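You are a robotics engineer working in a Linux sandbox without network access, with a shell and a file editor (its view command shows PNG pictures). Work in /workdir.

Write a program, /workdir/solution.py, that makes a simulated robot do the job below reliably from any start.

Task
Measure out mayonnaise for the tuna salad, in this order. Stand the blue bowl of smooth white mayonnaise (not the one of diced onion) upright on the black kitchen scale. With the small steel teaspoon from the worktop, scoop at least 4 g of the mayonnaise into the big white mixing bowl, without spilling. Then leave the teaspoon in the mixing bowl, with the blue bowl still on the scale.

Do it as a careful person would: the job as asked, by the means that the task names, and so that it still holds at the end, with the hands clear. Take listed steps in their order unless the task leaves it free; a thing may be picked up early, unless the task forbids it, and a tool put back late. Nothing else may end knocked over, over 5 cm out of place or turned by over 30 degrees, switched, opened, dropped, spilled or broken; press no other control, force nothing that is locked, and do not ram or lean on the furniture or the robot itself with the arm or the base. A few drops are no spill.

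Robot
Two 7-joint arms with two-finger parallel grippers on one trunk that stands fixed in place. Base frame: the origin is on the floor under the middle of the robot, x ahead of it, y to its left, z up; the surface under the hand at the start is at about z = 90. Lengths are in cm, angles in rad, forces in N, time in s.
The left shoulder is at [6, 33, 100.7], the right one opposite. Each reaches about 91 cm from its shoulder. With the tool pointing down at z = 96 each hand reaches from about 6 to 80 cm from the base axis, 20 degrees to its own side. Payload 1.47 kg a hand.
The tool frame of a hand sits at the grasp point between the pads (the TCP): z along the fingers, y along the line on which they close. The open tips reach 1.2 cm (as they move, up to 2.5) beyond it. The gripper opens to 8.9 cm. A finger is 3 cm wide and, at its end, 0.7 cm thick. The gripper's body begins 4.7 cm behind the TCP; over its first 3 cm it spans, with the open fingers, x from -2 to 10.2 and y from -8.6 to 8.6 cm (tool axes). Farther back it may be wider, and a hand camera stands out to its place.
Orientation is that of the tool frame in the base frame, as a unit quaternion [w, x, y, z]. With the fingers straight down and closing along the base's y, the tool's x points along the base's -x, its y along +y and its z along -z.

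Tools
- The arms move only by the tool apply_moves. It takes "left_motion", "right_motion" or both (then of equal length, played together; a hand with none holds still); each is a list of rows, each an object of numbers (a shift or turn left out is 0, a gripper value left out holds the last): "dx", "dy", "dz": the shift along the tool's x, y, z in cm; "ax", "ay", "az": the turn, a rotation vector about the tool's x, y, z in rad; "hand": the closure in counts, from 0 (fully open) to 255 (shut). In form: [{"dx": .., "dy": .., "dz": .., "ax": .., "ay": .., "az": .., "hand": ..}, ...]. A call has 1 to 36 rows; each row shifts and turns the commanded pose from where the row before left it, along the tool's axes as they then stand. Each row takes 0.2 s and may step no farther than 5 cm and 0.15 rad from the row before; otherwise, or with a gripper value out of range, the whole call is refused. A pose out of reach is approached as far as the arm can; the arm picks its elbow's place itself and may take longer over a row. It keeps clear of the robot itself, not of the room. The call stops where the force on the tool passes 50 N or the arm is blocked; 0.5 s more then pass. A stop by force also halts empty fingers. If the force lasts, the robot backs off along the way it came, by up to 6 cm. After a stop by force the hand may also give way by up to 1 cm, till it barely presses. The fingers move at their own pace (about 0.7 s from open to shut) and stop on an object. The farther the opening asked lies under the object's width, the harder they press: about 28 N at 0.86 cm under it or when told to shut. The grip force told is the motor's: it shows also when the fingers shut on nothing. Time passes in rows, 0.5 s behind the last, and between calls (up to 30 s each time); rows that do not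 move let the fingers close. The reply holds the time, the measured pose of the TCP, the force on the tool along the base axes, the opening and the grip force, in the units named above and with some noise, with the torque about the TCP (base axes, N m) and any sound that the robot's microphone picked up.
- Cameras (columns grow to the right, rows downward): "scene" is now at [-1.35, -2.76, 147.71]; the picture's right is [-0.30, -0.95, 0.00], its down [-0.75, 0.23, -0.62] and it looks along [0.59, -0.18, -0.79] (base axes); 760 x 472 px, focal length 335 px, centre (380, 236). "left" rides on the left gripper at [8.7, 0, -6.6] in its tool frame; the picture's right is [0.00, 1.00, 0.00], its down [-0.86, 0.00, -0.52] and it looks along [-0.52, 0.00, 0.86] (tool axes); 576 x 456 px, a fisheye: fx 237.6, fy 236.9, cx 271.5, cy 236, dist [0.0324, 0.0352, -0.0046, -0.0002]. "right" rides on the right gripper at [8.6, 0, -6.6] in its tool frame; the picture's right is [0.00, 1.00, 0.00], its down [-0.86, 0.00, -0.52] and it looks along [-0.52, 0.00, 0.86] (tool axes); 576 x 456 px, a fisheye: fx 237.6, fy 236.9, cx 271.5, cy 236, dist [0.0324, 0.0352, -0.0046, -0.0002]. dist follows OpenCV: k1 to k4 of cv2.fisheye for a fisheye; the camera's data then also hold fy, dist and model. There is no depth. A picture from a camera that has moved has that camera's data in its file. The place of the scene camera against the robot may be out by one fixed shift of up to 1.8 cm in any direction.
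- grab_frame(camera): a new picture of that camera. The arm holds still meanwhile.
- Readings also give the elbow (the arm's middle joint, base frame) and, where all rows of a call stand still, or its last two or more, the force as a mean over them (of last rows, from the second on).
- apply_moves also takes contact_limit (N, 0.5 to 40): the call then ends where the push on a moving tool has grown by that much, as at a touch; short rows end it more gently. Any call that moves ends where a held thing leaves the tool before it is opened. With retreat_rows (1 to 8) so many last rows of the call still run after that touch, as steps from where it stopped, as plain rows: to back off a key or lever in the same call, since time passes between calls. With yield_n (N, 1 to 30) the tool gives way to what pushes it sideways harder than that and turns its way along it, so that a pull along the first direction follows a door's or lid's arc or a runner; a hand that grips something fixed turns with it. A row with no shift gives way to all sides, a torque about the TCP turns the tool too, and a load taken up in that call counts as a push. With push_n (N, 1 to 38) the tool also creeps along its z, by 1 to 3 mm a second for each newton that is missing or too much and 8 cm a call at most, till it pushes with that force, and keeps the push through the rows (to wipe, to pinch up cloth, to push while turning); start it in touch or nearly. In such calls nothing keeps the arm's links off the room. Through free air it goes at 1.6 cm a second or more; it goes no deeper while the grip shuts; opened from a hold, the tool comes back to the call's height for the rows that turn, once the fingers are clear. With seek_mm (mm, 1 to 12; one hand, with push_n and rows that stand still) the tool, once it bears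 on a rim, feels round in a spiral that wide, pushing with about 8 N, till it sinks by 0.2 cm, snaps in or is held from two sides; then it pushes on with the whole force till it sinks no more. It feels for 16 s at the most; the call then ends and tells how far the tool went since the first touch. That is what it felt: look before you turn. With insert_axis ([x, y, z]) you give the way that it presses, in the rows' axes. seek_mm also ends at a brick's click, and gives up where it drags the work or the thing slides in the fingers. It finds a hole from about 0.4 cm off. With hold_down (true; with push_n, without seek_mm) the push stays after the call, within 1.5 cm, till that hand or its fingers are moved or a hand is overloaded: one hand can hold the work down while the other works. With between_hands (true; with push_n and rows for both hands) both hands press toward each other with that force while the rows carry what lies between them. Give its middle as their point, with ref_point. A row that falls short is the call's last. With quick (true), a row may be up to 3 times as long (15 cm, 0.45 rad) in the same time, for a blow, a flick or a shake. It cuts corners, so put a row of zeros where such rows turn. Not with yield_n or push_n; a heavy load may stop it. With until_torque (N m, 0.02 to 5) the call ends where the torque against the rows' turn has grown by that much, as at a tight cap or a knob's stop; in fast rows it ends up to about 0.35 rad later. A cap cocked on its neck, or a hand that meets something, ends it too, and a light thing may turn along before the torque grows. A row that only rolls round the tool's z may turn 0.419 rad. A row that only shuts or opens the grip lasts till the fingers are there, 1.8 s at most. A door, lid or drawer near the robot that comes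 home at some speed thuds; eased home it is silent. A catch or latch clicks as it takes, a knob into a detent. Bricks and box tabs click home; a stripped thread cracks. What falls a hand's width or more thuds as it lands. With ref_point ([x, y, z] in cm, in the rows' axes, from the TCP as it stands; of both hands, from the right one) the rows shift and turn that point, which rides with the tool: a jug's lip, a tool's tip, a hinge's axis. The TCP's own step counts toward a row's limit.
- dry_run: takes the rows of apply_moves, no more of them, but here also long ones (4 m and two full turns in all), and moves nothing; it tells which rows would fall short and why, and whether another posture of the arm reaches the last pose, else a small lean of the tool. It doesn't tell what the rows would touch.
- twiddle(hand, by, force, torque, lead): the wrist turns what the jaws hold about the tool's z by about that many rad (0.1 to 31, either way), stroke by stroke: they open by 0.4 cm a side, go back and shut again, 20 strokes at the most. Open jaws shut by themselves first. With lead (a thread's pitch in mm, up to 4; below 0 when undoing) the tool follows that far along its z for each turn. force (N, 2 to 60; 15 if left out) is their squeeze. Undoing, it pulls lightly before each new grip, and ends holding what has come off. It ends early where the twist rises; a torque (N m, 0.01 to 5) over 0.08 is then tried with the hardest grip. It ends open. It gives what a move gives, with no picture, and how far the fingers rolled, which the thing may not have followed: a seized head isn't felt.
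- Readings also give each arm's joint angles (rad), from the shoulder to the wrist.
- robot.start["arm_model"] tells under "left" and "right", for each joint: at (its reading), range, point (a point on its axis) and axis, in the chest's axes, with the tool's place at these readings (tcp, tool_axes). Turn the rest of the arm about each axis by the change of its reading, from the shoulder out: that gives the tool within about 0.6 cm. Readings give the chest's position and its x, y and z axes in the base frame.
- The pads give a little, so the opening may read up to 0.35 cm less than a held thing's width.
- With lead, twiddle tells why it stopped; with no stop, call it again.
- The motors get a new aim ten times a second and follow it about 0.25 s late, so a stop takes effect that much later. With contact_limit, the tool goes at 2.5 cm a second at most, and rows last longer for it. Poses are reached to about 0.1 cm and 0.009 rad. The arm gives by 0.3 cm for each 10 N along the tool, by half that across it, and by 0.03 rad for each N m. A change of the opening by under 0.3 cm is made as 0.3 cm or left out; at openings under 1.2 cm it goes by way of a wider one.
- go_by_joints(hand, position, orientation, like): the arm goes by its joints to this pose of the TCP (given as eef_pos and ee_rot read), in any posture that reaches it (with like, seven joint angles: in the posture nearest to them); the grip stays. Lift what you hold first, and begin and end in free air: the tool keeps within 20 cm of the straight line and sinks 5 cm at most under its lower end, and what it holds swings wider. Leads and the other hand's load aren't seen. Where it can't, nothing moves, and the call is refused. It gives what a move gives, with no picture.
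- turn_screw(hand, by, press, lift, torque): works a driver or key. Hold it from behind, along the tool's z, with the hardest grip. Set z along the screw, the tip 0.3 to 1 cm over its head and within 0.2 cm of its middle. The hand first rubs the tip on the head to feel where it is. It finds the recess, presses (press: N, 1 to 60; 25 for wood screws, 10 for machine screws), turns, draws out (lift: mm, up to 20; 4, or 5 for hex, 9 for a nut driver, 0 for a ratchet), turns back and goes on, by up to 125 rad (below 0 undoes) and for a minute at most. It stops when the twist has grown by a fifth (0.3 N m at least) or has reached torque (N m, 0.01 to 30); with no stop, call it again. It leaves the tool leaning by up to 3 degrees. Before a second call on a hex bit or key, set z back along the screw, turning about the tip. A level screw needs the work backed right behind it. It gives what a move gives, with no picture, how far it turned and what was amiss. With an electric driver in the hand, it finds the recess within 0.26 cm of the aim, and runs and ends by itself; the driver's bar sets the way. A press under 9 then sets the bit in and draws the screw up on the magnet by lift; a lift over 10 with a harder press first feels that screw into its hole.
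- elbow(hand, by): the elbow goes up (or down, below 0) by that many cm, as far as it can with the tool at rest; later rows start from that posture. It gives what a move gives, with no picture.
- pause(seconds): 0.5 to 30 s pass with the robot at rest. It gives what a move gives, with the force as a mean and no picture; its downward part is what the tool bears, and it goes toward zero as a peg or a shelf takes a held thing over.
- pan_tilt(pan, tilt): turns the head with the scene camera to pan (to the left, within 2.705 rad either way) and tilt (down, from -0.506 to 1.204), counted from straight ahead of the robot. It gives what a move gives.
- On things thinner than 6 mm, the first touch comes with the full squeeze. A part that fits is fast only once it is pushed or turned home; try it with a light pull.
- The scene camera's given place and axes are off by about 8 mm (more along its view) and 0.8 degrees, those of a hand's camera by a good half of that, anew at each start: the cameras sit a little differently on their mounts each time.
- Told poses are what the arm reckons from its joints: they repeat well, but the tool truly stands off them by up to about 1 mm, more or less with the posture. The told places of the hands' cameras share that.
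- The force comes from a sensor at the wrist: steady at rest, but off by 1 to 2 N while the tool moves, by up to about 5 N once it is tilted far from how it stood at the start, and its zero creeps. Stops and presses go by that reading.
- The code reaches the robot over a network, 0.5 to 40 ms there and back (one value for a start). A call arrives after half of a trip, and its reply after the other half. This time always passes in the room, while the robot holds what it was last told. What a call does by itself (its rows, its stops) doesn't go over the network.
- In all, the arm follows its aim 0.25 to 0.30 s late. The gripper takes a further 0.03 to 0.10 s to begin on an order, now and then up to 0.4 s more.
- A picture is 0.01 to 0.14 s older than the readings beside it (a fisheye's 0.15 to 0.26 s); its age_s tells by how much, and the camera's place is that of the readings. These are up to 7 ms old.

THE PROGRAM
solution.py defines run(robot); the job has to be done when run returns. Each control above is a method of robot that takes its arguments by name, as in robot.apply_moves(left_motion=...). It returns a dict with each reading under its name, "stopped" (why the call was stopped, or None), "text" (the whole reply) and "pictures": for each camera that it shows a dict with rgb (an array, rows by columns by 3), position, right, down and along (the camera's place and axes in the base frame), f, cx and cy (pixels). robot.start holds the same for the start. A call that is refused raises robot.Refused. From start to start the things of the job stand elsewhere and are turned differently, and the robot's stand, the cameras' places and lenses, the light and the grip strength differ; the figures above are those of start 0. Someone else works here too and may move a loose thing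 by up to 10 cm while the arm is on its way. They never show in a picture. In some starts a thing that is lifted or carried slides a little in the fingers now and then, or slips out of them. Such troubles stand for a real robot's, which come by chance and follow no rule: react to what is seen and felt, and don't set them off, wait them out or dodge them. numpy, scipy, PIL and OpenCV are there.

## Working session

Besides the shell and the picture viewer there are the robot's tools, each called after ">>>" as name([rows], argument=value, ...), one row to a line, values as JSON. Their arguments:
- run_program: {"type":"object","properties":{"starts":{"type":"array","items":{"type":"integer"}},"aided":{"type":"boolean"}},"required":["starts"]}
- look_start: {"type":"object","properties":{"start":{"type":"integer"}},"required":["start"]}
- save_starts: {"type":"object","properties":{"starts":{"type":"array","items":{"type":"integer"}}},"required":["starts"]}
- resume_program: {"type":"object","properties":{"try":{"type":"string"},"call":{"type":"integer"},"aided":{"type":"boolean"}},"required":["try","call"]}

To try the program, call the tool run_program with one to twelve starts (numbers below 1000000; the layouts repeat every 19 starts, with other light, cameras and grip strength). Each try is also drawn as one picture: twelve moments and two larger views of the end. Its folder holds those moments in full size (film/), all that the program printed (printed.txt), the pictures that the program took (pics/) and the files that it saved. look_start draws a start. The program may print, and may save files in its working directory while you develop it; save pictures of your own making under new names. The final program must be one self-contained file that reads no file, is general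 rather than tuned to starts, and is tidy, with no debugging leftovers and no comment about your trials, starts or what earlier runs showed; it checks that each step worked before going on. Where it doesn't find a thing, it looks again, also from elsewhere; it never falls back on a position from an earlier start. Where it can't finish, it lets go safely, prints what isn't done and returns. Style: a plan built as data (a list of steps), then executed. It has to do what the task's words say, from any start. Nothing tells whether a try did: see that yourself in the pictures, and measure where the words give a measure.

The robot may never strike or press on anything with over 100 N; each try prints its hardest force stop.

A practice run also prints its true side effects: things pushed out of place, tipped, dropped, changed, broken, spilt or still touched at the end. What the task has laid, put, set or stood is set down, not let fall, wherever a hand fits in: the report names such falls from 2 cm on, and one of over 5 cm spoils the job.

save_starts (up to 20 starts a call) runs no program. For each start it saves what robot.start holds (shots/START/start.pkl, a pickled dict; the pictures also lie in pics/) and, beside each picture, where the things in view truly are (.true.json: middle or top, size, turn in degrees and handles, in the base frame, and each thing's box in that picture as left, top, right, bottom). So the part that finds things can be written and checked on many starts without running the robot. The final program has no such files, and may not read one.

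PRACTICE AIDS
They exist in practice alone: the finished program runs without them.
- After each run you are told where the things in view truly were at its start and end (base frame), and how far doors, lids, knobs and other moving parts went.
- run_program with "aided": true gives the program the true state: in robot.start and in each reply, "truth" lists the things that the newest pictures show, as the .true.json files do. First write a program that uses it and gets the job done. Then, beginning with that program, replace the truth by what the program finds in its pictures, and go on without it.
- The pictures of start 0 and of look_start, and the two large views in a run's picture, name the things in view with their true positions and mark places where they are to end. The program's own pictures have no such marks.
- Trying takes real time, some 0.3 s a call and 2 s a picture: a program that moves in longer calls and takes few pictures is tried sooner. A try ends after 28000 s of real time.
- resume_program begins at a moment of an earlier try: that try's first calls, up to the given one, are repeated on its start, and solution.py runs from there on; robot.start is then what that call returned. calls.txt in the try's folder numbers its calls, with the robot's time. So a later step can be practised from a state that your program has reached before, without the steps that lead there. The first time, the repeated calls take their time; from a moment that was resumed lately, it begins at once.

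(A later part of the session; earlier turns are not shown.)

```bash
cd /workdir; grep -v "pause\|\[v0" runs/008_start11/log.txt | head -44 | cut -c1-200; wc -l src/*
```

```text
3.2 left go_by_joints [27.99, 48.02, 120.03] F [0.5, -0.9, 0.0] w 8.87 q [-0.69, -0.81, 0.01, 2.09, 0.09, 1.61, -0.32] el [-8.0, 22.0, 125.0]  
calib left [0.3, -0.3, -0.18] 3.63
7.4 right go_by_joints [24.95, -49.97, 119.98] F [-0.2, 0.5, 0.0] w 8.87 q [-0.81, -0.83, -0.02, 2.1, 0.11, 1.64, -0.46] el [-6.0, -20.0, 124.0]  
calib right [0.39, 0.23, 0.66] 4.11
9.7 right pan_tilt [24.99, -50.0, 119.97] F [-0.3, 0.2, -0.3] w 8.87 q [-0.81, -0.83, -0.02, 2.09, 0.11, 1.64, -0.46] el [-6.0, -20.0, 124.0]  
spot scale <[45.0, 6.2, 91.8] h0.0 r0.00> score=0.805 edge=1.186
spot mixing bowl <[47.0, -17.95, 100.0] h0.0 r10.90> score=0.733 second=0.428 edge=2.138
spot blue bowl <[69.18, -3.28, 94.7] h0.0 r4.15> score=0.131 grain=0.004 bright=233.999 blue=0.145 second=0.006 edge=0.016
spot teaspoon <[41.06, 22.14, 90.8] h-5.6 r0.00> score=0.580 second=0.095
15.9 right apply_moves [43.81, -19.05, 111.68] F [-0.6, -0.3, -0.2] w 8.87 q [-0.44, -0.87, 0.55, 2.42, 0.71, 0.97, -0.54] el [-11.0, -22.0, 123.0]  
spot mixing bowl <[45.85, -17.8, 100.0] h0.0 r10.90> score=0.663 second=0.085 edge=2.761
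18.9 right apply_moves [42.64, 3.83, 105.61] F [0.1, -0.2, 0.1] w 8.87 q [-0.39, -0.55, 1.04, 2.25, 0.85, 0.69, -0.6] el [-4.0, -24.0, 127.0]  
spot scale <[43.45, 6.1, 91.8] h0.8 r0.00> score=0.697 edge=1.565
20.8 right apply_moves [42.61, 3.82, 105.63] F [0.0, 0.1, -0.1] w 8.87 q [-0.39, -0.55, 1.04, 2.25, 0.85, 0.69, -0.6] el [-4.0, -24.0, 127.0]  
23.0 right apply_moves [66.21, -4.72, 105.65] F [-0.5, -0.2, 0.0] w 8.87 q [-1.71, -0.48, 1.96, 1.72, 0.73, 0.69, -0.45] el [13.0, -18.0, 126.0]  
spot blue bowl <[69.23, -3.38, 94.7] h0.0 r4.15> score=0.172 grain=0.008 bright=228.503 blue=0.202 second=0.006 edge=0.138
25.6 right apply_moves [64.2, -15.19, 105.54] F [-0.2, 0.1, 0.2] w 8.87 q [-1.46, -0.33, 1.65, 1.96, 0.62, 0.6, -0.43] el [10.0, -23.0, 128.0]  
28.4 right apply_moves [56.94, 0.3, 105.63] F [-0.2, 0.4, -0.5] w 8.87 q [-1.18, -0.32, 1.66, 1.96, 0.6, 0.6, -0.4] el [7.0, -22.0, 128.0]  
   dish [-6.0, 12.9, 3.8] 3.5 0.8299999833106995
   dish [1.8, -7.8, 3.8] 3.65 0.8199999928474426
   dish [9.75, 2.25, 5.4] 6.05 0.8100000023841858
   dish [-0.15, 12.9, 6.6] 3.2 0.7900000214576721
   dish [10.5, -9.75, 5.4] 6.05 0.7400000095367432
   dish [9.15, 14.1, 5.8] 6.05 0.7300000190734863
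   dish [-6.6, 5.1, 1.8] 4.1 0.7200000286102295
   dish [0.75, 8.7, 4.2] 4.25 0.5799999833106995
   dish [-3.6, -12.45, 2.6] 3.65 0.5299999713897705
   dish [0.0, 16.8, 5.4] 4.25 0.5
   dish [-5.4, 9.75, 6.6] 3.05 0.3700000047683716
   dish [21.0, -17.7, 4.2] 3.35 0.33000001311302185
   dish [18.0, -15.15, 6.2] 3.05 0.33000001311302185
heading 47.1 0.48
33.0 right apply_moves [68.54, -4.16, 99.03] F [0.2, 0.1, 0.0] w 8.87 q [-2.05, -0.61, 2.2, 1.55, 0.97, 0.9, -0.98] el [19.0, -18.0, 123.0]  
spot blue bowl <[69.3, -3.4, 94.7] h0.0 r4.15> score=0.124 grain=0.009 bright=196.256 blue=0.172 second=0.000 edge=0.121
36.8 right apply_moves [69.43, -3.28, 94.46] F [0.2, -0.1, -0.1] w 8.87 q [-2.1, -0.68, 2.28, 1.55, 1.03, 0.83, -1.03] el [20.0, -17.0, 121.0]  
spot blue bowl None 
spot blue bowl None 
39.5 right apply_moves [68.58, -4.17, 98.95] F [0.1, -0.1, -0.5] w 8.87 q [-2.06, -0.61, 2.21, 1.55, 0.96, 0.89, -0.98] el [19.0, -18.0, 123.0]  
TROUBLE the blue bowl is no longer where it was
40.6 right apply_moves [68.59, -4.22, 104.97] F [0.0, 0.3, -0.4] w 8.87 q [-2.06, -0.58, 2.15, 1.44, 0.9, 1.02, -0.89] el [18.0, -19.0, 124.0]  
43.3 right apply_moves [42.66, -18.92, 111.54] F [0.0, 0.1, -0.1] w 8.87 q [-0.53, -0.96, 0.58, 2.44, 0.81, 1.06, -0.62] el [-11.0, -20.0, 121.0]  
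spot mixing bowl <[45.85, -17.8, 100.0] h0.0 r10.90> score=0.700 second=0.077 edge=2.678
46.4 right apply_moves [41.3, 3.75, 105.61] F [-0.3, -0.1, -0.1] w 8.87 q [-0.47, -0.72, 1.07, 2.26, 1.03, 0.82, -0.7] el [-7.0, -21.0, 125.0]  
spot scale <[43.4, 6.15, 91.8] h1.1 r0.00> score=0.695 edge=1.490
  101 src/a_head.py
   99 src/b_view.py
  170 src/c_find.py
   67 src/d_read.py
  217 src/e_arm.py
  103 src/f_kitchen.py
  118 src/g_bowl.py
  116 src/h_spoon.py
  105 src/i_scoop.py
   39 src/z_plan.py
 1135 total
```

```bash
cd /workdir && wc -l src/*.py dev/* && cat dev/build.sh dev/debug.py dev/env.py
```

```text
  101 src/a_head.py
   99 src/b_view.py
  170 src/c_find.py
   67 src/d_read.py
  217 src/e_arm.py
  103 src/f_kitchen.py
  118 src/g_bowl.py
  116 src/h_spoon.py
  105 src/i_scoop.py
   39 src/z_plan.py
    5 dev/build.sh
   17 dev/cam.py
   11 dev/debug.py
   23 dev/e1.py
   32 dev/e2.py
   41 dev/e3.py
   15 dev/e4.py
   15 dev/e5.py
   30 dev/env.py
   88 dev/lib.py
   15 dev/mont.py
    9 dev/t1.py
   11 dev/t2.py
   10 dev/t3.py
    5 dev/t4.py
   20 dev/t5.py
 1482 total
#!/bin/bash
cd /workdir
if [ "$1" = final ]; then cat src/*.py | grep -v '# DEBUG$' > solution.py
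else (cat src/*.py; cat dev/debug.py; [ -n "$1" ] && cat "$1") > solution.py; fi
python3 -c "import ast;ast.parse(open('solution.py').read())"; wc -l solution.py
DEBUG={}
def dbg():
    s=' '.join(f'{k}={float(v):.3f}' for k,v in DEBUG.items() if np.ndim(v)==0); DEBUG.clear(); return s
def log(*a):
    f=lambda v: np.round(v,2).tolist() if isinstance(v,(np.ndarray,float,np.floating)) else (f'<{np.round(v.place,2).tolist()} h{v.heading:.1f} r{v.radius:.2f}>' if isinstance(v,Thing) else v)
    open('log.txt','a').write(' '.join(str(f(v)) for v in a)+'\n')
def keep(view,name,n=[0]):
    n[0]+=1
    import pickle
    pickle.dump({k:(v.astype(np.uint8) if k in('rgb','seen') else v) for k,v in view.__dict__.items() if k not in('grey','warmth')},open(f'v{n[0]:03d}_{name}.pkl','wb'))
    log(f'  [v{n[0]:03d}_{name}]')
import glob,pickle,json,time,sys,os
DEBUG={}
for f in sorted(glob.glob('/workdir/src/*.py')): exec(compile(open(f).read(),f,'exec'))
from PIL import Image
def load(f):
    f=f.replace('.png','').replace('.json','')
    d=json.load(open(f+'.json')); d={k:(np.array(v) if isinstance(v,list) else v) for k,v in d.items()}
    d['rgb']=np.array(Image.open(f+'.png').convert('RGB')); return d
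def dbg(): 
    s=' '.join(f'{k}={float(v):.3f}' for k,v in DEBUG.items() if np.ndim(v)==0); DEBUG.clear(); return s
def shift_of(start,h):
    s=pickle.load(open(f'/workdir/shots/{start}/start.pkl','rb'))
    q=s[h+'_ee_rot']; R=Rotation.from_quat([*q[1:],q[0]]).as_matrix()
    return camera_shift(s['pictures'][h],np.array(s[h+'_eef_pos']),R,s[h+'_gripper_width'])[0]
def truths(d):
    T={}
    for c in ('scene','left','right'):
        for o in json.load(open(f'{d}/pics/000_{c}.true.json'))['things']: T[o['name']]=o
    return T
def loadv(f):
    d=pickle.load(open(f,'rb')); v=View.__new__(View); v.__dict__.update(d)
    v.rgb=v.rgb.astype(np.float32); v.seen=v.seen.astype(np.float32); v.grey=v.rgb.mean(axis=2); v.warmth=(v.rgb[...,0]-v.rgb[...,2])/(3*v.grey+20); return v
def log(*a): print(*[np.round(v,2).tolist() if isinstance(v,(np.ndarray,float)) else v for v in a])
def keep(*a): pass
def tile(ims,cols,out='tmp/m.png'):
    ims=[np.clip(i,0,255).astype(np.uint8) for i in ims]; ims=[np.dstack([i]*3) if i.ndim==2 else i for i in ims]
    h=max(i.shape[0] for i in ims)+2; w=max(i.shape[1] for i in ims)+2
    W=np.zeros((h*((len(ims)+cols-1)//cols),w*cols,3),np.uint8)
    for k,i in enumerate(ims): W[(k//cols)*h:(k//cols)*h+i.shape[0],(k%cols)*w:(k%cols)*w+i.shape[1]]=i
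    Image.fromarray(W).save(out)
```

```bash
cd /workdir && cat src/a_head.py src/b_view.py src/c_find.py
```

```text
"""Weigh out mayonnaise: blue bowl onto the scale, spoonfuls into the mixing bowl, spoon left there.

Lengths are in cm and angles in degrees, in the robot's base frame unless said otherwise.
"""
from dataclasses import dataclass
from itertools import product

import cv2
import numpy as np
from scipy import ndimage
from scipy.spatial.transform import Rotation

WORKTOP = 90.0
UP = np.array([0.0, 0.0, 1.0])

MAYO_RADIUS, MAYO_HEIGHT = 4.15, 4.7
MIXING_RADIUS, MIXING_HEIGHT = 10.9, 10.0
SCALE_HALF, SCALE_HEIGHT = (11.0, 8.5), 1.8
PAN_OFFSET, DISPLAY_OFFSET, DISPLAY_HALF = 1.8, -8.6, (1.2, 3.0)
SPOON_HALF, HEAD_OFFSET, HEAD_HALF = 6.9, 4.6, (2.3, 1.42)


class Trouble(Exception):
    """A step did not work out as it should."""


# ---------------------------------------------------------------------------- geometry

def turn(axis, degrees):
    return Rotation.from_euler(axis, degrees, degrees=True).as_matrix()


def aim(heading, lean=0.0):
    """Tool axes: the camera's side faces `heading`, the fingers lean that way from straight down."""
    return turn("z", heading) @ turn("y", -lean) @ np.diag([1.0, -1.0, -1.0])


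def towards(heading):
    return np.array([np.cos(np.radians(heading)), np.sin(np.radians(heading)), 0.0])


def bearing(vector):
    return float(np.degrees(np.arctan2(vector[1], vector[0])))


def wrap(degrees):
    return (degrees + 180.0) % 360.0 - 180.0


def at_height(point, z):
    return np.array([point[0], point[1], z], float)


def apart(a, b):
    """Horizontal distance."""
    return np.linalg.norm(np.asarray(a)[..., :2] - np.asarray(b)[..., :2], axis=-1)


def angle_between(axes_a, axes_b):
    return float(np.degrees(Rotation.from_matrix(axes_a.T @ axes_b).magnitude()))


def ellipse(half_x, half_y, count=72):
    angles = np.linspace(0, 2 * np.pi, count, endpoint=False)
    return np.stack([half_x * np.cos(angles), half_y * np.sin(angles), np.zeros(count)], -1)


def rectangle(half_x, half_y, count=16, share=0.85):
    """Points along the four sides, short of the corners."""
    run = np.linspace(-share, share, count)
    return np.array([point for s in (-1, 1) for t in run
                     for point in ((s * half_x, t * half_y, 0), (t * half_x, s * half_y, 0))])


def climb(score, start, steps, rounds=5):
    """Pattern search for the nearest maximum; the steps halve each round."""
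    best, steps = np.array(start, float), np.array(steps, float)
    moves = np.array([m for m in product((-1, 0, 1), repeat=len(best)) if 0 < np.abs(m).sum() <= 2])
    value = score(best)
    for _ in range(rounds):
        for _ in range(12):
            values = [score(best + move * steps) for move in moves]
            if max(values) <= value + 1e-9:
                break
            best, value = best + moves[int(np.argmax(values))] * steps, max(values)
        steps /= 2
    return best, value


@dataclass
class Thing:
    """Where something is: the middle of its top (or rim), its heading, and its radius if round."""
    place: np.ndarray
    heading: float = 0.0
    radius: float = 0.0

    def points(self, local):
        c, s, _ = towards(self.heading)
        return self.place + np.asarray(local, float) @ np.array([[c, s, 0], [-s, c, 0], [0, 0, 1]])


# ---------------------------------------------------------------------------- pictures

class View:
    """A picture with its camera. `shift` corrects the camera's place, along its own axes."""

    def __init__(self, picture, shift=(0.0, 0.0, 0.0)):
        self.rgb = np.asarray(picture["rgb"], np.float32)
        self.axes = np.array([picture["right"], picture["down"], picture["along"]], float)
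        self.position = np.asarray(picture["position"], float) + np.asarray(shift) @ self.axes
        self.focal = np.array([picture["f"], picture.get("fy", picture["f"])], float)
        self.centre = np.array([picture["cx"], picture["cy"]], float)
        self.fisheye = picture["dist"] if picture.get("model") == "fisheye" else None
        self.grey = self.rgb.mean(axis=2)
        self.warmth = (self.rgb[..., 0] - self.rgb[..., 2]) / (3 * self.grey + 20)
        self.seen = np.ones(self.grey.shape, np.float32)
        if self.fisheye is not None:
            rows, columns = np.indices(self.grey.shape)
            self.seen[np.hypot(columns - self.centre[0], rows - self.centre[1]) > 1.17 * self.focal[0]] = 0

    def project(self, points):
        local = (np.asarray(points, float) - self.position) @ self.axes.T
        if self.fisheye is None:
            scale = 1 / np.maximum(local[..., 2], 1e-3)
        else:
            off_axis = np.hypot(local[..., 0], local[..., 1]) + 1e-9
            angle = np.arctan2(off_axis, local[..., 2])
            scale = angle * np.polyval([*self.fisheye[::-1], 1.0], angle ** 2) / off_axis
        return (self.centre + self.focal * local[..., :2] * scale[..., None]).astype(np.float32)

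    def sample(self, image, points):
        """The image's values at a list or a grid of points in space."""
        pixels = self.project(points)
        values = cv2.remap(image, pixels.reshape(-1, pixels.shape[-2], 2), None, cv2.INTER_LINEAR)
        return values.reshape(pixels.shape[:-1] + image.shape[2:])

    def hide(self, corners):
        """Marks what lies behind the convex body with these corners as not seen."""
        outline = cv2.convexHull(np.clip(self.project(corners), -4000, 4000).astype(np.int32))
        cv2.fillConvexPoly(self.seen, outline, 0)

    def foreign(self):
        """0 where the picture has the worktop's warm colour, up to 1 where it is grey or cold."""
        warm = self.warmth[(self.warmth > 0.18) & (self.seen > 0)]
        usual = np.median(warm) if warm.size else 0.4
        return np.clip(1.15 - 1.3 * self.warmth / usual, 0, 1).astype(np.float32)

    def contrast(self, image, inner, outer):
        """Mean step of the image across an outline, given as pairs of points on its two sides."""
        pairs = np.stack([inner, outer])
        weight = self.sample(self.seen, pairs).min(axis=0)
        values = self.sample(image, pairs)
        return float((weight * (values[0] - values[1])).sum() / max(weight.sum(), 0.4 * len(weight)))


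def plan_grid(middle, half, cell):
    """A level grid of points; rows run along x, columns along y."""
    half = np.broadcast_to(half, 2)
    x, y = (cell * np.arange(-round(h / cell), round(h / cell) + 1) for h in half)
    return np.asarray(middle, float) + np.stack(np.meshgrid(x, y, [0.0], indexing="ij"), -1)[:, :, 0]


def stencil(half, cell, heading=0.0):
    """Coordinates along and across `heading` for the cells of a square filter."""
    cells = plan_grid(np.zeros(3), half, cell)
    return cells @ towards(heading), cells @ towards(heading + 90)


def mean_under(plan, mask):
    return cv2.filter2D(plan, -1, (mask / mask.sum()).astype(np.float32), borderType=cv2.BORDER_CONSTANT)


def peak(scores):
    return np.unravel_index(np.argmax(scores), scores.shape)


def camera_shift(picture, tcp, tool, opening):
    """How far a hand's camera sits off its told place, from the outline of the two finger pads."""
    view = View(picture)
    light = np.sqrt(np.clip(view.rgb.max(axis=2), 30, 130))

    def outline(grow):
        points = []
        for side in (-1, 1):
            inner, outer, tip = side * opening / 2, side * (opening / 2 + 0.65), 1.2 + grow
            points += [np.linspace((-1.2, inner, tip), (1.2, inner, tip), 14),
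                       np.linspace((-1.5 - 2 * grow, inner, -2.0), (-1.5 - 2 * grow, inner, 0.8), 14),
                       np.linspace((1.4, inner + side * 0.15, tip), (1.4, outer - side * 0.15, tip), 10),
                       np.linspace((1.5, outer + side * grow, -0.6), (1.5, outer + side * grow, 0.9), 14)]
        return tcp + np.vstack(points) @ tool.T

    def fit(band):
        outside, inside = outline(band), outline(-band)
        return lambda shift: view.contrast(light, outside - shift @ view.axes, inside - shift @ view.axes)

    shift = max((np.array(s) for s in product(np.arange(-1.2, 1.3, 0.3), repeat=3)), key=fit(0.25))
    shift, _ = climb(fit(0.2), shift, [0.15] * 3, 2)
    return climb(fit(0.08), shift, [0.06] * 3, 3)


# ---------------------------------------------------------------------------- finding things
# Each finder searches one view within `half` of `middle` and returns a Thing, or None.

def find_mayonnaise(view, middle, half):
    """A blue rim round a smooth white filling; `middle` is at the height of the rim."""
    cell = 0.25
    grid = plan_grid(middle, np.add(half, 5), cell)
    seen = view.sample(view.seen, grid)
    radius = np.hypot(*stencil(4.5, cell))
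    white = view.sample(view.rgb.min(axis=2), grid) * seen
    warmth = view.sample(view.warmth, grid) * seen
    filling = radius < 2.2
    brightness = mean_under(white, filling)
    grain = mean_under(np.abs(white - cv2.GaussianBlur(white, (0, 0), 1.5)), filling) / (brightness + 10)
    blueness = mean_under(np.clip(warmth, -0.06, 0.06), filling) - mean_under(warmth, np.abs(radius - 3.85) < 0.25)
    score = np.clip(blueness, 0, 0.3) * brightness / 255 * np.exp(-(grain / 0.035) ** 2)
    if score.max() < 0.035:
        return None
    rough = grid[peak(score)]
    blue = np.clip(-view.warmth, -0.05, 0.12)

    def fit(xy):
        centre = at_height(xy, rough[2])
        return view.contrast(blue, *(centre + ellipse(r, r) for r in (MAYO_RADIUS - 0.2, MAYO_RADIUS + 0.15)))

    best, _ = climb(fit, rough[:2], [0.1, 0.1], 3)
    DEBUG.update(score=score.max(), grain=grain[peak(score)], bright=brightness[peak(score)], blue=blueness[peak(score)], second=(score * (apart(grid, rough) > 4)).max(), edge=_)  # DEBUG
    return Thing(at_height(best, rough[2]), radius=MAYO_RADIUS)


def find_mixing_bowl(view, middle, half):
    """A big, light, colourless disc with the worktop round it."""
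    cell, rim = 0.5, WORKTOP + MIXING_HEIGHT
    grid = plan_grid(at_height(middle, rim), np.add(half, 14), cell)
    foreign = view.foreign()
    pale = foreign * np.clip((view.grey - 35) / 35, 0, 1) * np.clip(2.5 - 5 * np.ptp(view.rgb, axis=2) / (view.grey + 10), 0, 1)
    radius = np.hypot(*stencil(14, cell))
    seen = view.sample(view.seen, grid)
    inside, around = radius < MIXING_RADIUS - 0.3, np.abs(radius - MIXING_RADIUS - 1.5) < 1.2
    score = (mean_under(view.sample(pale, grid) * seen, inside) / np.maximum(mean_under(seen, inside), 0.7)) ** 3 \
        * mean_under(view.sample(1 - foreign, grid) * seen, around) / np.maximum(mean_under(seen, around), 0.6)
    if score.max() < 0.25:
        return None
    rough = grid[peak(score)]
    outward = ellipse(1, 1, 120)
    sight = view.position - (rough + MIXING_RADIUS * outward)
    outward = outward[(outward * sight).sum(axis=1) < 0.4 * sight[:, 2]]

    def fit(xy):
        centre = at_height(xy, rim - 0.2)
        return sum(view.contrast(pale, centre + (MIXING_RADIUS - band) * outward,
                                 centre + (MIXING_RADIUS + band) * outward) for band in (0.15, 0.4, 0.9))

    best, _ = climb(fit, rough[:2], [0.4, 0.4], 4)
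    DEBUG.update(score=score.max(), second=(score * (apart(grid, rough) > 10)).max(), edge=_)  # DEBUG
    return Thing(at_height(best, rim), radius=MIXING_RADIUS)


def find_scale(view, middle, half):
    """A black plate on the worktop; its heading runs from the display to the pan."""
    cell, top = 0.5, WORKTOP + SCALE_HEIGHT
    grid = plan_grid(at_height(middle, top), np.add(half, 16), cell)
    foreign = view.foreign()
    seen = view.sample(view.seen, grid)
    black = view.sample(foreign * np.clip((110 - view.grey) / 40, 0.3, 1), grid) * seen
    bare = view.sample(1 - foreign, grid) * seen
    found = []
    for heading in range(-90, 90, 10):
        along, across = stencil(16, cell, heading)
        beyond = np.maximum(np.abs(along) - SCALE_HALF[0], np.abs(across) - SCALE_HALF[1])
        border, around = np.abs(beyond + 2) < 1.8, np.abs(beyond - 1.5) < 1
        score = (mean_under(black, border) / np.maximum(mean_under(seen, border), 0.6)) ** 2 \
            * mean_under(bare, around) / np.maximum(mean_under(seen, around), 0.5)
        found.append((score.max(), *grid[peak(score)][:2], heading))
    score, *rough = max(found)
    if score < 0.25:
        return None

    def fit(pose):
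        plate = Thing(at_height(pose, top), pose[2])
        edge = plate.points(rectangle(*SCALE_HALF))
        outward = plate.points(rectangle(*np.add(SCALE_HALF, 1))) - edge
        edge[(outward * (view.position - edge)).sum(axis=1) > 0, 2] -= SCALE_HEIGHT - 0.5
        return sum(view.contrast(foreign, edge - band * outward, edge + band * outward) for band in (0.2, 0.7))

    best, _ = climb(fit, rough, [0.4, 0.4, 3.0], 4)
    DEBUG.update(score=score, edge=_)  # DEBUG
    window = plan_grid((DISPLAY_OFFSET, 0, 0), DISPLAY_HALF, 0.2)
    green = view.rgb[..., 1] - (view.rgb[..., 0] + view.rgb[..., 2]) / 2
    return max((Thing(at_height(best, top), wrap(best[2] + flip)) for flip in (0, 180)),
               key=lambda plate: view.sample(green, plate.points(window)).mean())


def spoon_outline(grow):
    """The teaspoon seen from above, widened by `grow`: (points round the head, points along the handle)."""
    head = ellipse(HEAD_HALF[0] + grow, HEAD_HALF[1] + grow, 48) + (HEAD_OFFSET, 0, 0.1)
    along = np.linspace(-SPOON_HALF + 0.4, 1.6, 24)
    width = np.maximum(np.interp(along, (-5.5, 1.5), (0.39, 0.24)) + grow, 0)
    rise = np.interp(along, (-SPOON_HALF, 0, 2), (-0.5, 0.4, 0.2))
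    sides = [np.stack([along, side * width, rise], -1) for side in (-1, 1)]
    end = np.linspace((-SPOON_HALF - grow, -0.15, -0.5), (-SPOON_HALF - grow, 0.15, -0.5), 4)
    return head[head[:, 0] > HEAD_OFFSET - 0.9 * (HEAD_HALF[0] + grow)], np.vstack([*sides, end])


def find_spoon(view, middle, half):
    """Steel of a teaspoon's shape and length, lying flat; `middle` is at the height of what it lies on."""
    cell = 0.25
    grid = plan_grid(middle + 0.8 * UP, np.add(half, 9), cell)
    foreign = view.foreign()
    seen = view.sample(view.seen, grid)
    steel = view.sample(foreign, grid) * seen
    found = []
    for heading in range(0, 360, 6):
        along, across = stencil(9.5, cell, heading)
        across = np.abs(across)
        oval = np.hypot((along - HEAD_OFFSET) / HEAD_HALF[0], across / HEAD_HALF[1])
        score = mean_under(steel, oval < 0.9) - mean_under(steel, (np.abs(oval - 1.45) < 0.2) & (along > 2.5))
        for stretch in (np.abs(along + 4.6) < 2, np.abs(along + 0.6) < 2):
            ridge = mean_under(steel, stretch & (across < 0.35)) - mean_under(steel, stretch & (np.abs(across - 1.1) < 0.35))
            score = np.maximum(score, 0) * np.sqrt(np.clip(ridge, 0, 1))
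        score *= 1 - mean_under(steel, (np.abs(along + 8.6) < 0.8) & (across < 0.35))
        score *= (1 - mean_under(steel, (np.abs(along) < 8.5) & (np.abs(across - 2.6) < 0.8))) ** 3
        found.append((score.max(), *grid[peak(score)][:2], heading))
    score, *rough = max(found)
    DEBUG.update(score=score, second=max([f[0] for f in found if apart(f[1:3], rough[:2]) > 8] + [0]))  # DEBUG
    if score < 0.08:
        return None
    outlines = [[np.vstack(spoon_outline(side * band)) for side in (-1, 1)] for band in (0.12, 0.3)]

    def fit(pose):
        spoon = Thing(at_height(pose, grid[0, 0, 2]), pose[2])
        return sum(view.contrast(foreign, spoon.points(inner), spoon.points(outer)) for inner, outer in outlines)

    best, _ = climb(fit, rough, [0.15, 0.15, 1.5], 3)
    return Thing(at_height(best, grid[0, 0, 2]), wrap(best[2]))


def find_dishes(views, middle, half):
    """The small round dishes near `middle`: rims on which views from different places agree."""
    cell, radii = 0.15, np.arange(2.9, 6.5, 0.15)
    level = plan_grid(at_height(middle, 0), np.add(half, 7), cell)
    offsets = np.fft.ifftshift((level - at_height(middle, 0)) @ np.array([1, 1j, 0]))
    rings = [np.exp(-((np.abs(offsets) - radius) / cell) ** 2) for radius in radii]
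    rings = [np.fft.fft2(ring * np.exp(-2j * np.angle(offsets)) / ring.sum()) for ring in rings]
    heights = WORKTOP + np.arange(1.4, 7.3, 0.4)
    scores = np.zeros((len(radii), *level.shape[:2]), np.float32)
    tops = np.zeros_like(scores)
    for height in heights:
        edges = 0
        for view in views:
            plan = np.sqrt(view.sample(view.rgb, level + height * UP) + 8)
            slope = cv2.Scharr(plan, -1, 0, 1) + 1j * cv2.Scharr(plan, -1, 1, 0)
            direction = (slope ** 2).sum(axis=2)
            edges = edges + direction / (np.abs(direction) + 900) * view.sample(view.seen, level + height * UP)
        spectrum = np.fft.fft2(edges / len(views))
        for index, ring in enumerate(rings):
            score = np.fft.ifft2(spectrum * ring).real
            tops[index][score > scores[index]] = height
            scores[index] = np.maximum(scores[index], score)
    dishes = []
    while scores.max() > 0.3:
        index, row, column = peak(scores)
        nearby = scores[:, max(row - 1, 0):row + 2, max(column - 1, 0):column + 2].max(axis=(1, 2))
        outermost = max(i for i in range(index, min(index + 4, len(radii))) if nearby[i] >= 0.8 * nearby[index])
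        dishes.append(Thing(at_height(level[row, column], tops[index, row, column]), radius=radii[outermost]))
        dishes[-1].heading = scores.max()  # DEBUG
        scores[apart(level, dishes[-1].place) < 0.5 * (radii[:, None, None] + dishes[-1].radius)] = 0
    return dishes
```

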